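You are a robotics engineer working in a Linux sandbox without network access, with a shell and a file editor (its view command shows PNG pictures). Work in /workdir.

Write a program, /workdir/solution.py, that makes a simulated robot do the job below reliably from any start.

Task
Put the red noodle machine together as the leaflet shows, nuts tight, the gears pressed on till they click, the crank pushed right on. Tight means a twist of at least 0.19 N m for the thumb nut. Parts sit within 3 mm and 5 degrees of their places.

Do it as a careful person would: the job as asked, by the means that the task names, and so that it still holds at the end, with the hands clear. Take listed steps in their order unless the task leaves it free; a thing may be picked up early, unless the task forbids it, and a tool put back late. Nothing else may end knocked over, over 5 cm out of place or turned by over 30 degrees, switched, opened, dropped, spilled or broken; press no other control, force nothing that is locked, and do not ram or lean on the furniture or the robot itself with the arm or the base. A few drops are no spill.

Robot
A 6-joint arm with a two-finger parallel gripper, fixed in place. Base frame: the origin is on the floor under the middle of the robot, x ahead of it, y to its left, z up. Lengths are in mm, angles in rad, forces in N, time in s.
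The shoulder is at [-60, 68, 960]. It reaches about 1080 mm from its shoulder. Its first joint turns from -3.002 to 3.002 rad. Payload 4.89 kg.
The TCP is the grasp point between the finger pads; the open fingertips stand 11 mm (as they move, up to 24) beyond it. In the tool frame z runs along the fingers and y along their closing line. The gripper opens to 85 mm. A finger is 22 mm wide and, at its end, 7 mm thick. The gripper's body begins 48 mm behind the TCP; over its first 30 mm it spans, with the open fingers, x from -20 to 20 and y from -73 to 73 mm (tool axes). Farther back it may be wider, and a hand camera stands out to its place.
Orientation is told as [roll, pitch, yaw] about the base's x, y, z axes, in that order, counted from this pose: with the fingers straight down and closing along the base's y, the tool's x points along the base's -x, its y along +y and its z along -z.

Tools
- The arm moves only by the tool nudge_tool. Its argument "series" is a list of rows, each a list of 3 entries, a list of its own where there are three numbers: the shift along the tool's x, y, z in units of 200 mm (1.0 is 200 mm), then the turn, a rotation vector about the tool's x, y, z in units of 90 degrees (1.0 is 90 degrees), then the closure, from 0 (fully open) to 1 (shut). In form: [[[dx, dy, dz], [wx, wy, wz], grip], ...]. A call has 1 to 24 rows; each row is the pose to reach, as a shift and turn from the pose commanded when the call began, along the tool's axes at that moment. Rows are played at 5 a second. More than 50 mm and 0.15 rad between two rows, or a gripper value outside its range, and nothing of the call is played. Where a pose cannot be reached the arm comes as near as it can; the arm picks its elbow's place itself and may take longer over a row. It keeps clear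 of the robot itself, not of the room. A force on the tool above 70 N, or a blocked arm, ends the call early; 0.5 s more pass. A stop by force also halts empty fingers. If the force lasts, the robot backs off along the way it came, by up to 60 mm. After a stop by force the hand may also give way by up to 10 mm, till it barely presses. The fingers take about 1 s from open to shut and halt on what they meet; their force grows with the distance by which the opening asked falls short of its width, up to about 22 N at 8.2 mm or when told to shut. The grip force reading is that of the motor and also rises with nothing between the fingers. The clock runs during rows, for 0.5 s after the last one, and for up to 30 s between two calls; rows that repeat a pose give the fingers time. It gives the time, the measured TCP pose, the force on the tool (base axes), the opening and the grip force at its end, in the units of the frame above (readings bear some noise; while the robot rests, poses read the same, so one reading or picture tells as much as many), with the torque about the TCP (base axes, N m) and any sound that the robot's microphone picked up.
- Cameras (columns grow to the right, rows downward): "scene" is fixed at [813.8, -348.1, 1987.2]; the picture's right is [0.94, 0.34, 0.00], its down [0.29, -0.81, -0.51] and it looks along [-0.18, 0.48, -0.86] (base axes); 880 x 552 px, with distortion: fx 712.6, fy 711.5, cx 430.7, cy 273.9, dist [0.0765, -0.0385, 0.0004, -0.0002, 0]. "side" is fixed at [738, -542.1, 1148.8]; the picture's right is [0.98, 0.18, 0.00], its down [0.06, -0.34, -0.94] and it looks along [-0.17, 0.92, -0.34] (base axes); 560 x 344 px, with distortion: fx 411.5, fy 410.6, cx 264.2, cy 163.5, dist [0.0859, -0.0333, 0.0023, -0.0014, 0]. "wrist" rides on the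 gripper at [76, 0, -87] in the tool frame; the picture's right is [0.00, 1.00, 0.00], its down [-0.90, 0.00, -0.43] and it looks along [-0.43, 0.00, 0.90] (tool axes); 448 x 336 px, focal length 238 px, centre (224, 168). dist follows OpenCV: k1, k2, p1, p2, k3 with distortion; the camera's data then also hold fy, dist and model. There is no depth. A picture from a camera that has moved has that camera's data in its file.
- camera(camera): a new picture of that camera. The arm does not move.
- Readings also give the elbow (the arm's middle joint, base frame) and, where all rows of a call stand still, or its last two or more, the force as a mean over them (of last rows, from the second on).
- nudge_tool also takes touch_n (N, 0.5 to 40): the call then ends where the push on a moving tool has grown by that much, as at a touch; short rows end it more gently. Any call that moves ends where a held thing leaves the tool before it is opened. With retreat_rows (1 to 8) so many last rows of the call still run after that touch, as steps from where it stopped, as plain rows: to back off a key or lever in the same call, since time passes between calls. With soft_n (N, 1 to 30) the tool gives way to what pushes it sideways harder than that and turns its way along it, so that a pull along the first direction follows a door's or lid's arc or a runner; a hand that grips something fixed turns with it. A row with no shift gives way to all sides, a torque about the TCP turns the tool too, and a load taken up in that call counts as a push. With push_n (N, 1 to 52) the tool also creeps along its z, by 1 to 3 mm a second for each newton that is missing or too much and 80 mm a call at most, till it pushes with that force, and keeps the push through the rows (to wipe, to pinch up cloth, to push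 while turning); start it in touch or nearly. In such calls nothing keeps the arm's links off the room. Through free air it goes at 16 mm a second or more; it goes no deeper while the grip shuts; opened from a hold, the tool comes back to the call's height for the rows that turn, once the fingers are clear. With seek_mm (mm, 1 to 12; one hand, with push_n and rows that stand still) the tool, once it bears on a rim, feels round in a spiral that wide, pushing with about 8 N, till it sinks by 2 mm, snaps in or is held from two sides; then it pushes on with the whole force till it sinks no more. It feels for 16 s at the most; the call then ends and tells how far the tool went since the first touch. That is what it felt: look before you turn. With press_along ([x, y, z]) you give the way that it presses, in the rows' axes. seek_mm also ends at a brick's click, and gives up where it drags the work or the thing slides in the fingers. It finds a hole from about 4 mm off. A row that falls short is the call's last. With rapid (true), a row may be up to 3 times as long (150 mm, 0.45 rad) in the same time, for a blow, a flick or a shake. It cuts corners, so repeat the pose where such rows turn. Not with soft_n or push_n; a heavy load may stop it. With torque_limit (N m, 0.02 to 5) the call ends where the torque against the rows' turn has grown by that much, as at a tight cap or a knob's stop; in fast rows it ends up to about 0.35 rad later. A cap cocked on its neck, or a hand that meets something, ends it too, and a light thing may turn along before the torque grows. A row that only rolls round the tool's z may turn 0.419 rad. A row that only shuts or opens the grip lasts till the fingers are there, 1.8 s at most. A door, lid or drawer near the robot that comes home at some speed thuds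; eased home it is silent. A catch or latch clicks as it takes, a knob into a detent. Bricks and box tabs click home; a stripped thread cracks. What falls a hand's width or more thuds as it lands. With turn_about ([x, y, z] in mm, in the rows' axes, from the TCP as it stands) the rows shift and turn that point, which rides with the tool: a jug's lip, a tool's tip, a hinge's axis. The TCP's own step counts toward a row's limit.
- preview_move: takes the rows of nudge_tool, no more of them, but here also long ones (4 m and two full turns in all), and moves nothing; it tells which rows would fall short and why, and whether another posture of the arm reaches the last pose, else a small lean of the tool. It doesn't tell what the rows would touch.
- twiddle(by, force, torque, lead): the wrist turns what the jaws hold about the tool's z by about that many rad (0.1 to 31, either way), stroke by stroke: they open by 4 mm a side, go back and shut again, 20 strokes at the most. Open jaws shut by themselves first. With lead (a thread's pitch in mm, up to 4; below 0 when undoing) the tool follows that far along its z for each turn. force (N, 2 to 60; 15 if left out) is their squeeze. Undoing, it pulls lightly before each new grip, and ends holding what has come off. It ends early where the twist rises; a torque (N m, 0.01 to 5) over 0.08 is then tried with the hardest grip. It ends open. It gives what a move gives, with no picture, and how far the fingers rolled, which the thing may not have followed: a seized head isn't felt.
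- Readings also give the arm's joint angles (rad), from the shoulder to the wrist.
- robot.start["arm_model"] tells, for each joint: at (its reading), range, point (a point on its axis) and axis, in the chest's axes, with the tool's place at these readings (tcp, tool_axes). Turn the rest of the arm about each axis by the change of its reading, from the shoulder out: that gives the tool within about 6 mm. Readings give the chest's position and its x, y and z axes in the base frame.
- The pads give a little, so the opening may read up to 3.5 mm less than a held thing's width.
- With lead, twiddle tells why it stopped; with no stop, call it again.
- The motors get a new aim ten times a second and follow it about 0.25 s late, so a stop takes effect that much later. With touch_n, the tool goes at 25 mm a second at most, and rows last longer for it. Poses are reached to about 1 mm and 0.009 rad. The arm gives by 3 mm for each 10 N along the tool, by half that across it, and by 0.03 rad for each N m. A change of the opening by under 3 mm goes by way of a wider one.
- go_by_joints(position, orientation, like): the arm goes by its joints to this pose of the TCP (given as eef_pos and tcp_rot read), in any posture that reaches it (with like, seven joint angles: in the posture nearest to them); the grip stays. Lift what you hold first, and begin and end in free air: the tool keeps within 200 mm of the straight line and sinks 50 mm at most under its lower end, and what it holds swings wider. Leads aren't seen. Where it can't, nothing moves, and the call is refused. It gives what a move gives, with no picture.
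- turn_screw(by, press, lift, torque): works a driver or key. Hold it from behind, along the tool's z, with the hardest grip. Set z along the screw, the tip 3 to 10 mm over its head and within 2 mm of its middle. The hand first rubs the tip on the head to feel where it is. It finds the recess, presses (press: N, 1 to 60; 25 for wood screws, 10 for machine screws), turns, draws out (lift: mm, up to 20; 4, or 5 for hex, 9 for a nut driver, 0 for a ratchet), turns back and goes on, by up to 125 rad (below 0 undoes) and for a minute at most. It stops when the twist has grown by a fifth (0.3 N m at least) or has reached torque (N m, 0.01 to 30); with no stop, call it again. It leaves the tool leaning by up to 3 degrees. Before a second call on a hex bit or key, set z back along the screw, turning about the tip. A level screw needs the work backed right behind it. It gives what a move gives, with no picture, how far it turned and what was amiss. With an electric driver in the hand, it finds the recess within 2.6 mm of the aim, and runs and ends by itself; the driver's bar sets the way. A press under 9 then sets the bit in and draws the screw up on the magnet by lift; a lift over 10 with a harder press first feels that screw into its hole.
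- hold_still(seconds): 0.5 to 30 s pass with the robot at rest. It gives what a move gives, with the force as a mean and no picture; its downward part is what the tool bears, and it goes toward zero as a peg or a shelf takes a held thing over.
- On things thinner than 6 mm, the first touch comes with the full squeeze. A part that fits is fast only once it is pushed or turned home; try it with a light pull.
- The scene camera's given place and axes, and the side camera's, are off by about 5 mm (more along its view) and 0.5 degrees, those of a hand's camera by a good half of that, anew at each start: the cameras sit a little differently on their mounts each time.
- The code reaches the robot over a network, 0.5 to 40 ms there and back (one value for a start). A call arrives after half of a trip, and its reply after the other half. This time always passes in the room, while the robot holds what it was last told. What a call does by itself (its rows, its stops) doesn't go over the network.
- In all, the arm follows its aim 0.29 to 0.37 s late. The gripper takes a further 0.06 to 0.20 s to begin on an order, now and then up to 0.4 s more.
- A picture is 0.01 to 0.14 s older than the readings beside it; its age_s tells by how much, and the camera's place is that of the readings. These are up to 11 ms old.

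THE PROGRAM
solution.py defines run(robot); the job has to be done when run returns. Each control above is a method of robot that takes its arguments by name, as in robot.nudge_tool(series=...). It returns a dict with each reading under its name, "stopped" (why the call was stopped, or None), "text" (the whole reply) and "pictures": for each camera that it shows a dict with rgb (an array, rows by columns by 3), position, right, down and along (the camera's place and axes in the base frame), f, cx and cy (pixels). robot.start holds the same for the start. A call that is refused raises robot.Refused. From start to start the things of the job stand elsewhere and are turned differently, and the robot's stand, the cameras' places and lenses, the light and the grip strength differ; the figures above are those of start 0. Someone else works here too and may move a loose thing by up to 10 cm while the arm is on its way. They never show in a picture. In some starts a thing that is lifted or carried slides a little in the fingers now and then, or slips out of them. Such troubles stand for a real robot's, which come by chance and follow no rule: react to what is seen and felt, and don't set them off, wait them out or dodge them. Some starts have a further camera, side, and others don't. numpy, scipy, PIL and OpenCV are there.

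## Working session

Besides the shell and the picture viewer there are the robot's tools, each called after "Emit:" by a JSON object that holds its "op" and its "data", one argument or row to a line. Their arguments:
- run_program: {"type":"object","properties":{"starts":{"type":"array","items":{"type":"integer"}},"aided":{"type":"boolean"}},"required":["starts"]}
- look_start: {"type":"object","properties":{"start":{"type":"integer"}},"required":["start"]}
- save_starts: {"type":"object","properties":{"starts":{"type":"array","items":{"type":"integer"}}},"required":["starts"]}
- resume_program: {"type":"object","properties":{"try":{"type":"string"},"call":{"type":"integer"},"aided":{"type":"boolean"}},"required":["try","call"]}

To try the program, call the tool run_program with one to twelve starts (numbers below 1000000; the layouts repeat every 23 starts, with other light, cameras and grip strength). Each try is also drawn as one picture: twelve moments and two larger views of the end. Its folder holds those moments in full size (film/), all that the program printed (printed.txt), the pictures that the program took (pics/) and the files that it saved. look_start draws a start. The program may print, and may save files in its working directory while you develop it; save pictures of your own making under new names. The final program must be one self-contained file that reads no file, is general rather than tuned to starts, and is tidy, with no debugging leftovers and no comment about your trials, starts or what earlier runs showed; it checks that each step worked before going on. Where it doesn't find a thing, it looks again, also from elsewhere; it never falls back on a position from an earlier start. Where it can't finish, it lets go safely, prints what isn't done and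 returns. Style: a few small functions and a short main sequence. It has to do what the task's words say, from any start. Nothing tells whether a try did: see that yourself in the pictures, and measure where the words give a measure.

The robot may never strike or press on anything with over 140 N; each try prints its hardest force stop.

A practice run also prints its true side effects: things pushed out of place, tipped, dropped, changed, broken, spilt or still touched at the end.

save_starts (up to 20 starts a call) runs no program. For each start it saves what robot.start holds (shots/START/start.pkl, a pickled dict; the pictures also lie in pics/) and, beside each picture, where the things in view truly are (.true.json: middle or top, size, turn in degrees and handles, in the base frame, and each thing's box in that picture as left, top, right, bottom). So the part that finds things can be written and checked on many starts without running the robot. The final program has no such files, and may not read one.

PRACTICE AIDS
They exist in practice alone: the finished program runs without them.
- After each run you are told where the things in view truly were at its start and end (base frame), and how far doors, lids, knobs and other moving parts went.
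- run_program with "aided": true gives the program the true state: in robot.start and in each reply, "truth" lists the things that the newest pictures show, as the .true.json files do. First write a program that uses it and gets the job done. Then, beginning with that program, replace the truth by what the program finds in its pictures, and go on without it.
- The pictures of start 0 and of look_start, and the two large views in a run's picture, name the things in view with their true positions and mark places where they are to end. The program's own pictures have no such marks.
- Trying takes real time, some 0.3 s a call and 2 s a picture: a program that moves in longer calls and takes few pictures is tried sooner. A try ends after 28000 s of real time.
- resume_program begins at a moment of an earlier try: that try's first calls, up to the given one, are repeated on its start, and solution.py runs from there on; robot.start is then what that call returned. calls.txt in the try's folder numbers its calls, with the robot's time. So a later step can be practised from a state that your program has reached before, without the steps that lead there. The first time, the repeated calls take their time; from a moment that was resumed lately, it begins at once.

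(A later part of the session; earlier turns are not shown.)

```bash
cd /workdir; tail -150 runs/030_start77/calls.txt | cut -c1-200 | head -90; ls runs/030_start77/pics | head
```

```text
779 1941.9 s hold_still
780 1941.9 s camera
781 1943.1 s nudge_tool
782 1944.0 s nudge_tool
783 1945.5 s nudge_tool
784 1947.8 s nudge_tool
785 1948.9 s nudge_tool
786 1949.9 s hold_still
787 1950.0 s camera
788 1951.3 s nudge_tool
789 1952.3 s nudge_tool
790 1953.7 s nudge_tool
791 1956.0 s nudge_tool
792 1957.3 s nudge_tool
793 1958.3 s hold_still
794 1958.4 s camera
795 1959.8 s nudge_tool
796 1960.9 s nudge_tool
797 1962.3 s nudge_tool
798 1964.6 s nudge_tool
799 1965.9 s nudge_tool
800 1967.0 s hold_still
801 1967.0 s camera
802 1968.6 s nudge_tool
803 1969.7 s nudge_tool
804 1971.3 s nudge_tool
805 1973.6 s nudge_tool
806 1974.9 s nudge_tool
807 1977.5 s nudge_tool
808 1983.0 s nudge_tool
809 1984.8 s nudge_tool
810 1985.8 s hold_still
811 1985.8 s camera
812 1988.5 s nudge_tool
813 1990.8 s nudge_tool
814 1992.6 s nudge_tool
815 1994.7 s nudge_tool
816 1996.8 s nudge_tool
817 1998.5 s nudge_tool
818 1999.5 s hold_still
819 1999.6 s camera
820 2001.3 s nudge_tool
821 2002.3 s hold_still
822 2002.3 s camera
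823 2004.5 s nudge_tool
824 2005.4 s nudge_tool
825 2007.3 s nudge_tool
826 2008.8 s nudge_tool
827 2009.8 s hold_still
828 2009.8 s camera
829 2011.8 s nudge_tool
830 2013.9 s nudge_tool
831 2016.0 s nudge_tool
832 2018.2 s nudge_tool
833 2020.1 s nudge_tool
834 2021.2 s hold_still
835 2021.2 s camera
836 2022.9 s nudge_tool
837 2023.9 s hold_still
838 2023.9 s camera
839 2025.8 s nudge_tool
840 2027.1 s nudge_tool
841 2028.8 s nudge_tool
842 2030.5 s nudge_tool
843 2031.5 s hold_still
844 2031.5 s camera
845 2033.2 s nudge_tool
846 2034.4 s nudge_tool
847 2036.5 s nudge_tool
848 2038.3 s nudge_tool
849 2040.2 s nudge_tool
850 2041.2 s hold_still
851 2041.3 s camera
852 2043.0 s nudge_tool
853 2044.0 s hold_still
854 2044.0 s camera
855 2045.9 s nudge_tool
856 2046.8 s nudge_tool
857 2048.5 s nudge_tool
858 2050.0 s nudge_tool
859 2051.0 s hold_still
860 2051.1 s camera
861 2053.0 s nudge_tool
862 2055.1 s nudge_tool
863 2057.4 s nudge_tool
864 2059.4 s nudge_tool
865 2061.3 s nudge_tool
866 2062.3 s hold_still
867 2062.4 s camera
868 2064.1 s nudge_tool
000_scene.json
000_scene.png
000_side.json
000_side.png
000_wrist.json
000_wrist.png
001_scene.json
001_scene.png
005_wrist.json
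005_wrist.png
```

```bash
cd /workdir; cat src/b_parts.py src/d_handling.py src/g_plan.py
```

```text
# ---------------------------------------------------------------- the kit

BOTH = (1, -1)
SLOTS = (-47, -17, 17, 47)          # along the frame's y: drive, smooth, ribbed, ribbed
PEGS = (-67.5, -22.5, 22.5, 67.5)    # where the gears hang in their rack
RACK_PITCH = 47                      # how far the rollers lie apart in their rack
AXLE_Z, WALL_TOP, BAR_TOP, TRAY_FLOOR, PEG_Z = 94, 114, 124, 4, 25
TABLE = 740.                         # about how high the table is; it is measured along with the frame


def frame_shape():
    """The origin lies on the table midway between the walls; x points to the crank's side."""
    solids = [box(-121, 89, -89, 89, 0, 13)]
    cuts = [-84] + [y + m * 5.55 for y in SLOTS for m in (-1, 1)] + [84]
    for m in BOTH:
        solids += [box(m * 60, m * 74, -84, 84, 14, 89), rod(2, 2.4, 14, 29, (-110, m * 45))]
        for a, b in zip(cuts[::2], cuts[1::2]):
            top = [(b - 1.8 * (b < 84) - .01, WALL_TOP), (a + 1.8 * (a > -84) + .01, WALL_TOP)]
            solids.append(prism(0, [(a, 89), (b, 89), (b, 111), *top, (a, 111)], m * 60, m * 74))
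        for n in BOTH:
            solids.append(rod(2, 2.9, WALL_TOP, 136.2, (m * 67, n * 72)))
            solids += [box(m * 54.2, m * 60, n * 47 + k * 2.5, n * 47 + k * 7.3, 42, 67.8) for k in BOTH]
    return Shape('frame', solids, colour='red', gap=3)


def roller_shape(name, end):
    """The gear's seat is at -x."""
    return Shape(name, [rod(0, 14.1, -58.4, 58.4), rod(0, 5, -76, -58.4), rod(0, 4, -90.3, -76), rod(0, 5, 58.4, end)])


def gear_shape(name, places, rack=()):
    solids = [rod(0, r, a, b, (y, 0)) for y in places for r, a, b in ((15.7, -4.1, 4.1), (9, 4.1, 16.1))]
    return Shape(name, [*solids, *rack], [rod(0, 4, -4.1, 16.1, (y, 0)) for y in places], 'black')


def hopper_shape():
    solids = []
    for m in BOTH:
        solids += [prism(0, [(-13.9, 0), (13.9, 0), (23.8, 40), (-23.8, 40)], m * 55.2, m * 58),
                   prism(0, [(m * 13.9, 0), (m * 23.8, 40), (m * 21.1, 40), (m * 11.2, 0)], -55.2, 55.2),
                   box(m * 58, m * 76.5, -9, 9, 9, 13)]
    return Shape('hopper', solids, [rod(2, 3.8, 9, 13, (m * 67, 0)) for m in BOTH])


FRAME, HOPPER = frame_shape(), hopper_shape()
DRIVE, SMOOTH, RIBBED = roller_shape('drive roller', 100.3), roller_shape('smooth roller', 77.3), roller_shape('ribbed roller', 77.3)
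PLATE = box(-9.5, -5, -90, 90, -21, 6.5)
GEAR, GEAR_ROW, GEAR_RACK = gear_shape('gear', [0]), gear_shape('row of gears', PEGS, [PLATE]), Shape('gear rack', [PLATE])
WIPER = Shape('wiper', [box(-59, 59, -2, 2, -32, 0)], colour='steel')
BAR = Shape('bar', [box(-84, 84, -7, 7, -10, 0)] + [box(x - 4.8, x + 4.8, -6.9, 6.9, -23, -10) for x in SLOTS]
            + [rod(2, 2.6, 0, 10.7, (m * 32, 0)) for m in BOTH], [rod(2, 3.4, -10, 0, (m * 72, 0)) for m in BOTH], 'steel')
NUT = Shape('thumb nut', [rod(2, 12.9, 5, 14.8), rod(2, 6.8, 0, 5)], [rod(2, 2.8, 0, 14.8)], 'brass')
GUARD = Shape('guard', [box(-63.8, 63.8, *side) for side in ((3, 17.1, 0, 10), (-.8, 3, 0, 103), (-17.5, -.8, 100, 103))],
              [rod(2, 3.5, 0, 10, (m * 45, 8.3)) for m in BOTH], 'brass')
CRANK = Shape('crank', [rod(0, 10, 0, 20), box(20, 24.8, -9.3, 65.5, -6.6, 6.6), rod(0, 9.9, 25, 69, (58, 0))], [rod(0, 5.3, 0, 20)])
TRAY = Shape('tray', [box(-166, 166, -121, 121, 0, TRAY_FLOOR)] + [box(-167, 167, m * 121, m * 125, 0, 13.3) for m in BOTH]
             + [box(m * 166, m * 170, -120, 120, 0, 13.3) for m in BOTH], colour='blue', gap=6)
TRAY_OUTLINE = Shape('tray', [np.array([box(-168, 168, -123, 123, 0, 13)[0], box(-170, 170, -125, 125, 0, 13)[1]])], gap=6)
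LEAFLET = Shape('leaflet', [prism(0, [(0, 0), (148, 257), (150, 256), (2, 0)], -210, 210)], gap=8)


# ---------------------------------------------------------------- how each part lies, is held and goes in

# holds: the tool's poses in the part's frame.  width: the part's width between the pads.  cost: how awkward that is.
Grip = namedtuple('Grip', 'cost holds width')

# rests: how the part may lie, best first.  usual: how many of these it is laid out in; it only falls into the others.
# twins: turns of its seat that serve as well.  way: the side of the frame that it comes from.
# entry: how far from its seat it first meets the machine.  shorts: how far from its seat the fingers may leave it.
Handling = namedtuple('Handling', 'rests usual grips twins way entry shorts')


def spins(axis, step):
    return [pose(**{axis: a}) for a in rad(np.arange(0, 360, step))]


ENDS, ROUND, ONLY, ALONG = spins('rz', 180), spins('rx', 10), [pose()], (0, 15, -15, 30, -30)


def grips(at, width, bite, offsets=(0,), turns=ONLY, pitches=range(-40, 41, 10), cost=0):
    """Ways to pinch a part along the y of a place on it, with the fingertips reaching beyond that place by bite."""
    tool = DOWN @ pose(z=bite - tip_reach(width))
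    return [Grip(cost + abs(pitch) + pitch ** 2 / 5 + abs(offset) / 100, [at @ turn @ pose(offset, ry=pitch) @ end @ tool for turn in turns], width)
            for offset, pitch, end in itertools.product(offsets, rad(pitches), ENDS)]


def corner_grips(at, width, depth, offsets=(0,), turns=ONLY, cost=1):
    """Slanting pinches, with a corner of the fingertips reaching below a place on the part by depth."""
    tool = DOWN @ pose(z=-tip_reach(width))
    return [Grip(cost + abs(pitch - rad(45)) + abs(offset) / 100,
                 [at @ side @ turn @ pose(offset, 0, -depth, ry=pitch) @ pose(-11) @ end @ tool for turn in turns], width)
            for offset, side, pitch, end in itertools.product(offsets, ENDS, rad(range(30, 61, 5)), ENDS)]


def lying(shape, *ups):
    """The poses of a shape on a tray's floor, each with one of these directions of its own pointing up."""
    turns = [pose(0, 0, 0, *unit(np.cross(up, UP) + (1e-6, 0, 0)) * np.arccos(up[2] / norm(up))) for up in ups]
    return [shifted(T, UP * (TRAY_FLOOR - Thing(shape, T).bottom)) for T in turns]


STEEP, HALF_ROUND = range(-50, 51, 5), spins('rz', 15)[:12]
LIP, LIP_EDGE, FOOT_EDGE = pose(0, -7.25, 101.5), pose(0, -17.5, 101.5, rx=np.pi / 2), pose(0, 17.1, 5, rx=-np.pi / 2)
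ROLLER = Handling([pose(z=24), pose(z=18)], 1, grips(pose(), 28.2, 6, ALONG, ROUND), spins('rx', 5), UP, 34, (0, 4, 8, 12, 15))
HANDLING = {
    WIPER: Handling([pose(z=38)], 1, grips(pose(z=-7), 4, 7, ALONG), ENDS, UP, 23, (0,)),
    DRIVE: ROLLER, SMOOTH: ROLLER, RIBBED: ROLLER,
    BAR: Handling(lying(BAR, UP, (0, 1, 0)), 2,
                  grips(pose(z=-4), 14, 4, (0, 14, -14, 52, -52)) + grips(pose(z=-11.5, rx=-np.pi / 2), 23, 1.5, (15, -15, 50, -50))
                  + grips(pose(z=-5, rx=-np.pi / 2), 10, 1.5, (67, -67))
                  + grips(pose(z=13.5, rz=np.pi / 2), 69.2, 3.5, pitches=(82, -82)), ENDS, UP, 24, (0,)),
    NUT: Handling(lying(NUT, UP, (1, 0, 0), -UP, (1, 0, 1)), 1,
                  [g for bite, cost in ((5, 0), (3, .12), (1, .25), (-.5, .5)) for g in grips(pose(z=11), 25.8, bite, turns=HALF_ROUND, cost=cost)]
                  + grips(pose(z=11), 25.8, 4, (5, -5), HALF_ROUND, (0,), .1)
                  + grips(pose(z=9.8), 25.8, 4, turns=HALF_ROUND, pitches=[m * a for m in BOTH for a in range(50, 131, 10)], cost=.3)
                  + corner_grips(pose(z=5, rx=np.pi), 25.8, 7.5, (1.5, 3), HALF_ROUND), spins('rz', 15), UP, 14, (5.5,)),
    GEAR: Handling([pose(z=PEG_Z)] + lying(GEAR, (1, 0, 0), (-.56, 0, 1), (-1, 0, 0)), 1,
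                   grips(pose(18.5), 18, 6, turns=ROUND) + corner_grips(pose(16.1, ry=np.pi / 2), 18, 10, turns=HALF_ROUND)
                   + grips(pose(), 31, 4, turns=ROUND, pitches=range(-90, 91, 10), cost=1), ROUND, (-1, 0, 0), 16, (4, 6.5)),
    GUARD: Handling(lying(GUARD, UP, (1, 0, 0), (-1, 0, 0), (0, 1, .167), (0, -1, -.15)), 1,
                    grips(LIP, 20.5, 8, ALONG + (48, -48), pitches=STEEP) + grips(LIP, 20.5, 3, ALONG, cost=.05)
                    + [g for at, width in ((FOOT_EDGE, 10), (LIP_EDGE, 3))
                       for g in grips(at, width, 10, ALONG, pitches=(0,), cost=1) + corner_grips(at, width, 12, ALONG)], ONLY, UP, 17, (6.5, 8)),
    HOPPER: Handling(lying(HOPPER, UP), 1,
                     grips(pose(z=38), 47.6, 10, ALONG) + grips(pose(z=40), 46.2, 12, turns=[pose(rx=.243), pose(rx=-.243)], cost=.2),
                     ENDS, UP, 12, (0,)),
    CRANK: Handling(lying(CRANK, UP, -UP), 2,
                    grips(pose(7.5), 20, 5, (-2.5, -4, -5), ROUND, range(-40, 41, 5))
                    + grips(pose(22.4, 32.5, rz=np.pi / 2), 4.8, 0, turns=spins('rx', 180), pitches=STEEP, cost=.3)
                    + corner_grips(pose(24.8, ry=np.pi / 2), 20, 16, turns=HALF_ROUND),
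                    ROUND, (1, 0, 0), 22, (2, 4, 5)),
}
FREE_STANDING = (BAR, NUT, GUARD, HOPPER, CRANK)

# Leans, about an edge, from which a part tips into its best rest on the table.
ROCKED = {BAR: [pose(0, m * 7, -23, rx=-m * .21) @ pose(0, -m * 7, 23) for m in BOTH],
          GEAR: [pose(-4.1, 0, -15.7, ry=a) @ pose(4.1, 0, 15.7) for a in (.3, .6)]}

# The leaflet's steps: each part with its seat in the frame.
STEPS = ([(WIPER, pose(0, y, 78.6)) for y in (-47, 47)]
         + [(shape, pose(0, y, AXLE_Z)) for shape, y in zip((DRIVE, SMOOTH, RIBBED, RIBBED), SLOTS)]
         + [(BAR, pose(m * 67, 0, BAR_TOP, rz=np.pi / 2)) for m in BOTH]
         + [(NUT, pose(m * 67, n * 72, BAR_TOP)) for m in BOTH for n in BOTH]
         + [(GEAR, pose(-80.1, y, AXLE_Z, rz=np.pi)) for y in SLOTS]
         + [(GUARD, pose(-101.7, 0, 14, rz=np.pi / 2)), (HOPPER, pose(0, -32, 115)), (CRANK, pose(80.3, -47, AXLE_Z, rx=-np.pi / 2))])


# ---------------------------------------------------------------- choosing grasps and places

Goal = namedtuple('Goal', 'poses way shorts lead', defaults=(UP, (0,), 35))      # where a part is to go, and from where
Grasp = namedtuple('Grasp', 'cost hold width opening')
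SLACKS = ((0, 7, 1.8), (.15, 5, 1.5), (.3, 3.2, 1.2), (.8, 2.3, .3))            # cost, a finger's gap to the part, and to others


def handy_poses(hold, goal):
    """The poses of a goal at which the tool would not lean too far, the most upright first."""
    tilts = np.arccos(np.clip(-np.array(goal.poses)[:, 2, :3] @ hold[:3, 2], -1, 1)).round(2)
    return [goal.poses[i] for i in np.argsort(tilts, kind='stable')[:np.sum(tilts < np.clip(tilt_of(hold) + .1, 1, 1.5))]]


def ways_down(shape, T, best):
    """The poses in which a part may be let go so as to come to rest at T."""
    leans, twins = ONLY + ROCKED.get(shape, []) * best, HANDLING[shape].twins if shape in (NUT, GEAR) else ONLY
    return Goal([T @ lean @ twin for lean in leans for twin in twins])


class Planner(Bench):
    """Works out where the hand has room and reach."""

    def __init__(self, robot):
        super().__init__(robot)
        self.balked = []                      # tool poses that the fingers could not get to
        self.begin_step()

    def begin_step(self):
        self.slacks, self.impasses = SLACKS[:-1], 0
        self.spots = {}                       # for each thing, where there is room to set it down

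    def leaving(self, part, tool):
        """The tool's way out with a part: a gear first comes off its peg."""
        free = shifted(tool, part.T[:3, 0] * 26 * self.hangs(part))
        return free, shifted(free, UP * 35)

    def seat_goal(self, shape, seat):
        how = HANDLING[shape]
        return Goal([self.frame.T @ seat @ twin for twin in how.twins], self.frame.T[:3, :3] @ how.way, how.shorts, how.entry + 22)

    def placing(self, hold, width, goal, part=None):
        """The pose of a goal to which the hand can bring a part most nearly upright, and how far short it must stop; or None."""
        for short, T in itertools.product(goal.shorts, handy_poses(hold, goal)):
            tool = shifted(T @ hold, goal.way * short)
            path = tool, tool @ pose(z=-32), shifted(T @ hold, goal.way * goal.lead)
            if all(self.is_clear(at, width + 4, .8, but=part) for at in path) and self.arm.reaches(*path[::-1]):
                return T, short
        return None

    def fitting_slack(self, part, tool, width):
        """The cost and the opening with which the fingers can go round a part and take it out, or None."""
        free, lifted = self.leaving(part, tool)
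        if self.arm.reaches(tool, tool @ pose(z=-45), lifted):
            for cost, slack, margin in self.slacks:
                if all(self.is_clear(T, width + 2 * slack, margin) for T in (tool, tool @ pose(z=-12), tool @ pose(z=-30))):
                    load = part.carried(inv(tool)) if self.hangs(part) else None
                    return (cost, width + 2 * slack) if self.is_clear(lifted, width, 1) and self.is_clear(free, width, .3, load, part) else None
        return None

    def pose_cost(self, tool):
        return tilt_of(tool) + sum(.6 for T in self.balked if norm((T - tool)[:3, 3]) < 10 and abs(T[:3, 1] @ tool[:3, 1]) > .9)

    def plan_grasp(self, part, goal=None):
        """The least awkward grasp that suits both the part's place and a goal, or None."""
        how, best, unsuited = HANDLING[part.shape], None, set()
        options = [(grip.cost + self.pose_cost(part.T @ hold), k, hold) for k, grip in enumerate(how.grips) for hold in grip.holds]
        for cost, k, hold in sorted(options, key=lambda option: option[0]):
            if best and cost > best.cost:
                break
            width = how.grips[k].width
            handy = k not in unsuited and tilt_of(part.T @ hold) < .9 and (not goal or handy_poses(hold, goal))
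            slack = handy and self.fitting_slack(part, part.T @ hold, width)
            if slack and (not best or cost + slack[0] < best.cost):
                if goal and not self.placing(hold, width, goal, part):
                    unsuited.add(k)
                else:
                    best = Grasp(cost + slack[0], hold, width, slack[1])
        return best

    def free_spots(self, shape, maps):
        """For each rest and way round, the spot on bare table or tray where a part has most room, near the robot and off the machine."""
        room, spots = np.pad(maps.room(), PAD), []
        y, x = np.mgrid[0:maps.size[1]:5, 0:maps.size[0]:5].reshape(2, -1)
        at = moved(maps.corner, np.c_[x, y, 0 * x] * CELL)
        merit = np.minimum(norm((at - self.frame.centre)[:, :2], axis=1), 260) - abs(norm(at[:, :2], axis=1) - 600) / 2
        rests = [rest for rest in HANDLING[shape].rests if not is_racked(shape, rest)]
        for (rank, rest), turn in itertools.product(enumerate(rests), spins('rz', 30)):
            outline = (moved(turn @ rest, some(shape.points, 80))[:, :2] / CELL).round().astype(int) + PAD
            space = room[y[:, None] + outline[:, 1], x[:, None] + outline[:, 0]].min(1)
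            score = np.where(space > 8, merit + 6 * np.minimum(space, 35), -np.inf)
            k = score.argmax()
            on_tray = any(t.shape is TRAY and t.distance(at[k:k + 1] + 2 * UP) < 0 for t in self.fixtures)
            if space[k] > 8:
                spots.append((rank, -score[k], placed(maps.corner, at[k] - UP * TRAY_FLOOR * (not on_tray)) @ turn @ rest))
        return [ways_down(shape, T, rank == 0) for rank, _, T in sorted(spots, key=lambda spot: spot[:2])]

    def plan_supposing(self, mover, T, part, goal):
        """The grasp for a part that there would be if the mover, which may be that part, stood at T."""
        real, mover.T = mover.T, T
        grasp = self.plan_grasp(part, goal)
        mover.T = real
        return grasp

    def choose_spot(self, mover, spots, part, goal):
        """A spot for the mover after which the part can go to its goal, or else can go to such a spot; or None."""
        good = []
        for spot in spots:
            if self.plan_supposing(mover, spot.poses[0], part, goal):
                if self.plan_grasp(mover, spot):
                    return spot
                good += spot.poses
        if good and mover is part:
            return next((spot for spot in spots if self.plan_grasp(part, spot) and self.plan_supposing(part, spot.poses[0], part, Goal(good))), None)
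        return None

    def plan_move(self, part, goal):
        """A thing and a spot for it that bring a part nearer to its goal: the part itself, or what is in its way."""
        def distance(thing):
            return min(norm(thing.centre - part.centre), norm(thing.centre - goal.poses[0][:3, 3]))
        maps = None
        for mover in [t for t in sorted(self.loose, key=distance) if t.shape in FREE_STANDING or t is part and t.shape is GEAR][:4]:
            helps = mover is part or self.plan_supposing(mover, shifted(mover.T, UP * 2000), part, goal)
            if helps and self.plan_grasp(mover):
                if mover not in self.spots:
                    maps = maps or self.table_maps(self.sweep())
                    self.spots[mover] = self.free_spots(mover.shape, maps)
                spot = self.choose_spot(mover, self.spots[mover], part, goal)
                if spot:
                    return mover, spot
        raise self.impasse(part)

    def impasse(self, part):
        """The trouble of finding no grip: next, less room for the fingers must do, and then the part is looked for anew."""
        self.spots, self.slacks, self.impasses = {}, SLACKS, self.impasses + 1
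        if self.impasses == 2:
            self.mislay(part)
        return (Trouble if self.impasses < 3 else Failure)(f'there is no good way to grip the {part.shape.name}')
```

```bash
cd /workdir; cat src/f_bench.py
```

```text
# ---------------------------------------------------------------- the table and what is on it

TABLE_GREY = np.array([132, 118, 114])
HALF_TURN = np.arange(60) * np.pi / 60
LOW = 45                             # how high above the table a part is carried
SWEEP_SHIFTS = (0, 50, -50)
FRAME_BEARINGS = ((.3, -.45, 270), (1.2, .3, 290), (2.6, 0, 250), (-.2, .3, 330), (-1.3, 0, 240), (-2.6, 0, 300))
SEAT_BEARINGS = ((0, .3, 220), (1.6, .3, 220), (-1.6, .3, 220), (0, -.4, 220))
SEARCH_BEARINGS = ((0, -.3, 330), (0, .3, 330), (1.5, .3, 300), (-1.5, .3, 300))


class Bench:
    """What the robot knows of its table, and the looks and moves that rest on that."""

    def __init__(self, robot):
        self.robot, self.arm = robot, Arm(robot)
        self.mount, self.gain = np.eye(4), 1.                            # the hand camera's errors of seat and colour
        self.frame = self.patch = self.held = self.last_seen = None      # held: in the tool's frame
        self.fixtures, self.loose, self.fitted = [], [], []       # fitted: in the machine frame's own

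    @property
    def table(self):
        return self.patch[2, 3]

    @property
    def machine(self):
        return [self.frame] + [part.carried(self.frame.T) for part in self.fitted] if self.frame else []

    @property
    def things(self):
        return self.machine + self.loose + self.fixtures

    def around(self, thing=None):
        """What may hide a thing or stand in its place."""
        load = [self.held.carried(self.arm.T)] if self.held else []
        return [t for t in self.things + load if t is not thing and t.shape is not TRAY]

    def hangs(self, part):
        """Whether a part is a gear on its peg: it is at the rack, or else as high and as upright as it would be there."""
        at_rack = any(t.shape is GEAR_RACK and t.distance(moved(part.T, [(-7, 0, 0)])) < 1.5 for t in self.fixtures)
        return part.shape is GEAR and (at_rack or abs(part.T[2, 0]) < .25 and abs(part.T[2, 3] - self.table - PEG_Z) < 2.8)

    def is_clear(self, tool, width, margin, load=None, but=None, height=0):
        """Whether the hand, and a load in it, would keep a margin from the things on the table, and a height above it."""
        movers = [Thing(hand_shape(round(width)), tool)] + ([load.carried(tool)] if load else []) + self.arm.wrist_joints(tool)
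        return (min(m.bottom for m in movers) > self.table + max(margin, height)
                and all(m.gap(t, margin) >= margin for t in self.things if t is not but for m in movers))

    def travel(self, goal):
        """Goes up, across and down to a pose, as low as the things on the way allow."""
        arm = self.arm
        least = (LOW if self.held else 70) * (norm((goal - arm.T)[:2, 3]) > 120)
        for height in max(arm.T[2, 3], goal[2, 3]) + np.arange(0, 400, 12):
            a, b = (arm.within_reach(shifted(T, UP * (height - T[2, 3]))) for T in (arm.T, goal))
            across = arm.route(a, b)
            if all(self.is_clear(T, arm.width, 18, self.held, height=least) for T in across):
                break
        if arm.play(arm.route(arm.T, a) + across + arm.route(b, goal)):
            raise Trouble('the arm was stopped on its way')

    def carry(self, goal):
        """Keeps the held part low, where a fall does least harm, until it is beside the machine and turned as it has to be."""
        arm, stage = self.arm, None
        movers = [Thing(hand_shape(round(arm.width)), np.eye(4)), self.held]
        low = shifted(goal, UP * (self.table + LOW + 1 - min(m.carried(goal).bottom for m in movers)))
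        for T in arm.route(placed(low, np.r_[arm.T[:2, 3], low[2, 3]]), low, step=12):
            if any(m.carried(T).gap(t, 25) < 25 for m in movers for t in self.machine):
                break
            if self.is_clear(T, arm.width, 18, self.held) and arm.reaches(T, placed(goal, np.r_[T[:2, 3], goal[2, 3]])):
                stage = T
        if stage is not None:
            self.travel(stage)
        self.travel(goal)

    def approach(self, goal):
        if norm((goal - self.arm.T)[:3, 3]) < 25 and norm(turn_of(inv(goal) @ self.arm.T)) < .3:
            self.arm.line(goal)
        else:
            self.travel(goal)

    def look(self):
        self.arm.rest()
        return View(self.arm.picture(), self.gain).on_hand(self.arm.T, self.arm.width, self.mount)

    def look_from(self, tool):
        """A picture from a pose, or from as far above it as the open hand needs."""
        for lift in range(0, 300, 15):
            raised = self.arm.within_reach(shifted(tool, UP * lift))
            if self.is_clear(raised, 85, 10, self.held):
                break
        self.travel(raised)
        if not self.held and self.arm.closure:
            self.arm.open_to(85)
        return self.look()

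    def look_round(self, centre, bearings):
        """Pictures of a point from several sides, leans and distances."""
        views, out = [], np.arctan2(centre[1], centre[0])
        for yaw, pitch, distance in bearings:
            tool = pose(rz=out + yaw) @ pose(ry=pitch) @ DOWN
            views.append(self.look_from(placed(tool, centre - moved(tool @ CAMERA, (0, -.12 * distance, distance)))))
        return views

    def sweep(self, shift=0):
        """Pictures of the whole patch, there and back."""
        stations = [(m * s, y + shift, m) for y, m in ((90, -1), (-150, 1)) for s in np.linspace(-460, 460, 7)]
        return [self.look_from(self.patch @ pose(x, y, 300, rx=-.15) @ pose(rz=np.pi * (m < 0)) @ DOWN) for x, y, m in stations]

    def table_maps(self, views):
        return EdgeMaps(views, self.patch @ pose(0, -50), (660, 400))

    def maps_round(self, point):
        centre = np.r_[point[:2], self.table]
        return EdgeMaps(self.look_round(centre, SEARCH_BEARINGS), placed(self.patch, centre), (170, 170))

    # ------------------------------------------------------------ finding things

    def find_trays(self):
        """Lays the working patch over the two trays that the fixed camera shows; its y points to the robot's side."""
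        for turn in (.8, -1.6, .8):
            view = View(self.robot.camera(camera='scene')['pictures']['scene'])
            blobs = blue_blobs(EdgeMaps([view], pose(650, 0, TABLE), (650, 1200)), np.ptp(TRAY.corners, axis=0)[:2])
            pairs = [(one + other, a, b) for (one, a), (other, b) in itertools.product(blobs, blobs) if 480 < norm(b - a) < 760 and a[1] < b[1]]
            if pairs:
                _, a, b = min(pairs, key=lambda pair: pair[0])
                self.patch = pose(*(a + b) / 2, rz=np.arctan2(*(b - a)[1::-1]))
                return
            self.arm.line(pose(rz=turn) @ self.arm.T)
        raise Trouble('the trays were not found')

    def find_leaflet(self, views):
        """The leaflet stands behind the machine; its printed lines mislead, so it is tried at many places across and along its foot."""
        behind = EdgeMaps(views, self.patch @ pose(0, -280), (400, 150))
        found = find(LEAFLET, [pose()], behind, self.machine, 1, np.pi + rad(np.arange(-21, 22, 3)))
        for way in ((0, 1), (1, 0), (0, 1)):
            slid = [Thing(LEAFLET, t.T @ pose(*np.multiply(way, by))) for t in found for by in range(-200, 201, 10)]
            found = sorted((measure(t, views, self.machine) for t in slid), key=lambda t: t.merit)[-1:]
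        return found

    def balance(self, views):
        """Sets the hand camera's colours so that the table, which fills most of the patch, is of one and the same grey."""
        points = moved(self.patch, np.mgrid[-650:651:25, -400:301:25, :1].reshape(3, -1).T)
        gain = TABLE_GREY / np.median(np.vstack([view.colours(points) for view in views]), 0)
        self.gain = self.gain * gain
        for view in views:
            view.image *= gain

    def calibrate(self, views):
        """Fits the frame's place and the hand camera's true seat together; tells whether they match the views well."""
        tries = []
        for depth, turn in itertools.product((0, 8, -8), ENDS):
            for view in views:
                view.T = view.nominal @ pose(z=depth)
            frame = Thing(FRAME, placed(turn @ self.frame.T, np.r_[self.frame.T[:2, 3], TABLE]))
            for reaches in ((9, 6, 4, 3), (3, 2, 1.5, 1.5)):
                frame = fit(frame, views, (3, 3, 1, .003, .003, .02), reaches=reaches, mount_spread=(2, 2, 3, .005, .005, .005))
            tries.append((frame, inv(views[0].nominal) @ views[0].T))
        print('  calibrate', 0, [round(t.evidence) for t, _ in tries], '%.2f' % max(t.support for t, _ in tries))  # DEV
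        self.frame, self.mount = max(tries, key=lambda pair: pair[0].evidence)
        self.patch[2, 3] = self.frame.T[2, 3]
        for view in views:
            view.T = view.nominal @ self.mount
        return self.frame.support > .35

    def find_frame(self):
        """Sweeps the table till the frame is found and measured; gives the sweep's pictures."""
        for shift in SWEEP_SHIFTS:
            views = self.sweep(shift)
            self.balance(views)
            self.frame = next(iter(find(FRAME, [pose()], self.table_maps(views), [], 1, least=-np.inf)), None)
            self.fixtures = self.find_leaflet(views)
            if self.frame and self.calibrate(views + self.look_round(self.frame.centre, FRAME_BEARINGS)):
                self.fixtures = self.find_leaflet(views)
                return views
        raise Trouble('the frame was not found')

    def survey(self):
        """Finds the frame, the fixtures and the loose parts."""
        self.find_trays()
        maps = self.table_maps(self.find_frame())
        trays = find(TRAY, [pose()], maps, self.machine, 2, HALF_TURN, least=.12)
        self.fixtures += [by_outline(tray, maps.views, self.machine, self.table) for tray in trays]
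        for shift in SWEEP_SHIFTS:
            maps = self.table_maps(self.sweep(shift)) if shift else maps
            rows = find(GEAR_ROW, [pose(z=PEG_Z)], maps, self.around(), 1, least=.12)
            rollers = find_rollers(maps, self.around() + rows)
            print('  stock', 0, len(rows), len(rollers))  # DEV
            if rows and len(rollers) == 4:
                break
        else:
            raise Trouble('the gears and rollers were not all found')
        level = Thing(GEAR_ROW, pose(*rows[0].T[:2, 3], self.table + PEG_Z, rz=yaw_of(rows[0].T)))
        rack = Thing(GEAR_RACK, measure(level, maps.views, self.around(), LEVEL).T)
        self.fixtures.append(rack)
        self.loose = [Thing(GEAR, rack.T @ pose(y=y)) for y in PEGS] + name_rollers(rollers, maps.views)
        for shape, count in ((GUARD, 1), (CRANK, 1), (HOPPER, 1), (NUT, 4), (WIPER, 2), (BAR, 2)):
            self.loose += find(shape, HANDLING[shape].rests[:HANDLING[shape].usual], maps, self.around(), count)

    def look_closely(self, guess):
        """Measures a guess anew from close by, where it may turn out to lie in another way."""
        views, others = self.look_round(guess.centre, SEAT_BEARINGS), self.around()
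        maps = EdgeMaps(views, placed(self.patch, np.r_[guess.T[:2, 3], self.table]), (guess.shape.radius + 20,) * 2)
        tries = [climb(measure(guess, views, others), views, others)] + find_fallen(guess.shape, maps, others)
        return settle(max(tries, key=lambda t: t.evidence), views, others, self.table)

    def search(self, shape):
        """Looks for a missing part where one was last, then all over the table."""
        for shift in [None] * (self.last_seen is not None) + list(SWEEP_SHIFTS):
            maps = self.maps_round(self.last_seen) if shift is None else self.table_maps(self.sweep(shift))
            for guess in find_fallen(shape, maps, self.around(), EVERY_WAY * (shift is None))[:2]:
                part = self.look_closely(guess)
                print(f'  SEARCH #{CALLS[0]}', shape.name, shift, moved(inv(self.patch), part.centre).round(), 'up', part.T[2, :3], '%.2f %d > %.2f %d' % (guess.support, guess.evidence, part.support, part.evidence))  # DEV
                if part.support > .33:
                    return part
        raise Failure(f'no {shape.name} was found')

    def locate(self, shape):
        """The loose parts of a shape, at least one."""
        if not any(t.shape is shape for t in self.loose):
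            self.loose.append(self.search(shape))
        return [t for t in self.loose if t.shape is shape]

    def mislay(self, part):
        self.loose.remove(part)
        self.last_seen = part.centre

    def review(self, point):
        """Looks again at the things that stand free round a point; one that has been moved is looked for."""
        views = self.look_round(np.r_[point[:2], self.table], SEARCH_BEARINGS)
        for part in [t for t in self.loose if t.shape in FREE_STANDING and norm((t.centre - point)[:2]) < 130]:
            seen = settle(part, views, self.around(part), self.table)
            part.T = seen.T
            print('  review', part.shape.name, '%.2f' % seen.support)  # DEV
            if seen.support < .25:
                self.mislay(part)
                self.loose.append(self.search(part.shape))

    def confirm(self, part, views):
        """Measures a part anew; one that the last view does not show in its place is given up as missing."""
        hanging, others = self.hangs(part), self.around(part)
        seen = settle(part, views, others, self.table, may_lean=not hanging)
        last = fit(seen, views[-1:], LEVEL, others, reaches=(6, 4, 2, 1.5))
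        print('   confirm', part.shape.name, (seen.centre - part.centre).round(1), 'z %.1f' % (seen.T - self.patch)[2, 3], '%.2f %.2f' % (seen.support, last.support), (last.centre - seen.centre).round(1))  # DEV
        if min(seen.support, last.support + .03) < (.1 if hanging else .2) or norm(last.centre - seen.centre) > 3:
            self.mislay(part)
            raise Trouble(f'the {part.shape.name} is not where it was')
        part.T = seen.T

    def follow_frame(self, view):
        """Where a view does not show the frame in its place, it is found anew; tells whether the hand went off for that."""
        seen = fit(self.frame, [view], (2, 2, .1, .001, .001, .02), self.around(self.frame))
        print('      frame', d6(inv(self.frame.T) @ seen.T)[[0, 1, 5]].round(1), '%.2f' % seen.support)  # DEV
        if seen.support > .25 and norm(seen.centre - self.frame.centre) < 1.6 and norm(turn_of(inv(self.frame.T) @ seen.T)) < .012:
            return False
        maps = self.maps_round(self.frame.centre)
        tries = [measure(self.frame, maps.views, self.around(self.frame))] + find(FRAME, [pose()], maps, [], 1, least=-np.inf)
        self.frame = fit(max(tries, key=lambda t: t.evidence), maps.views, (2, 2, .1, .001, .001, .02), self.around(self.frame))
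        print('  FRAME anew', d6(inv(seen.T) @ self.frame.T).round(1), '%.2f' % self.frame.support)  # DEV
        return True
```

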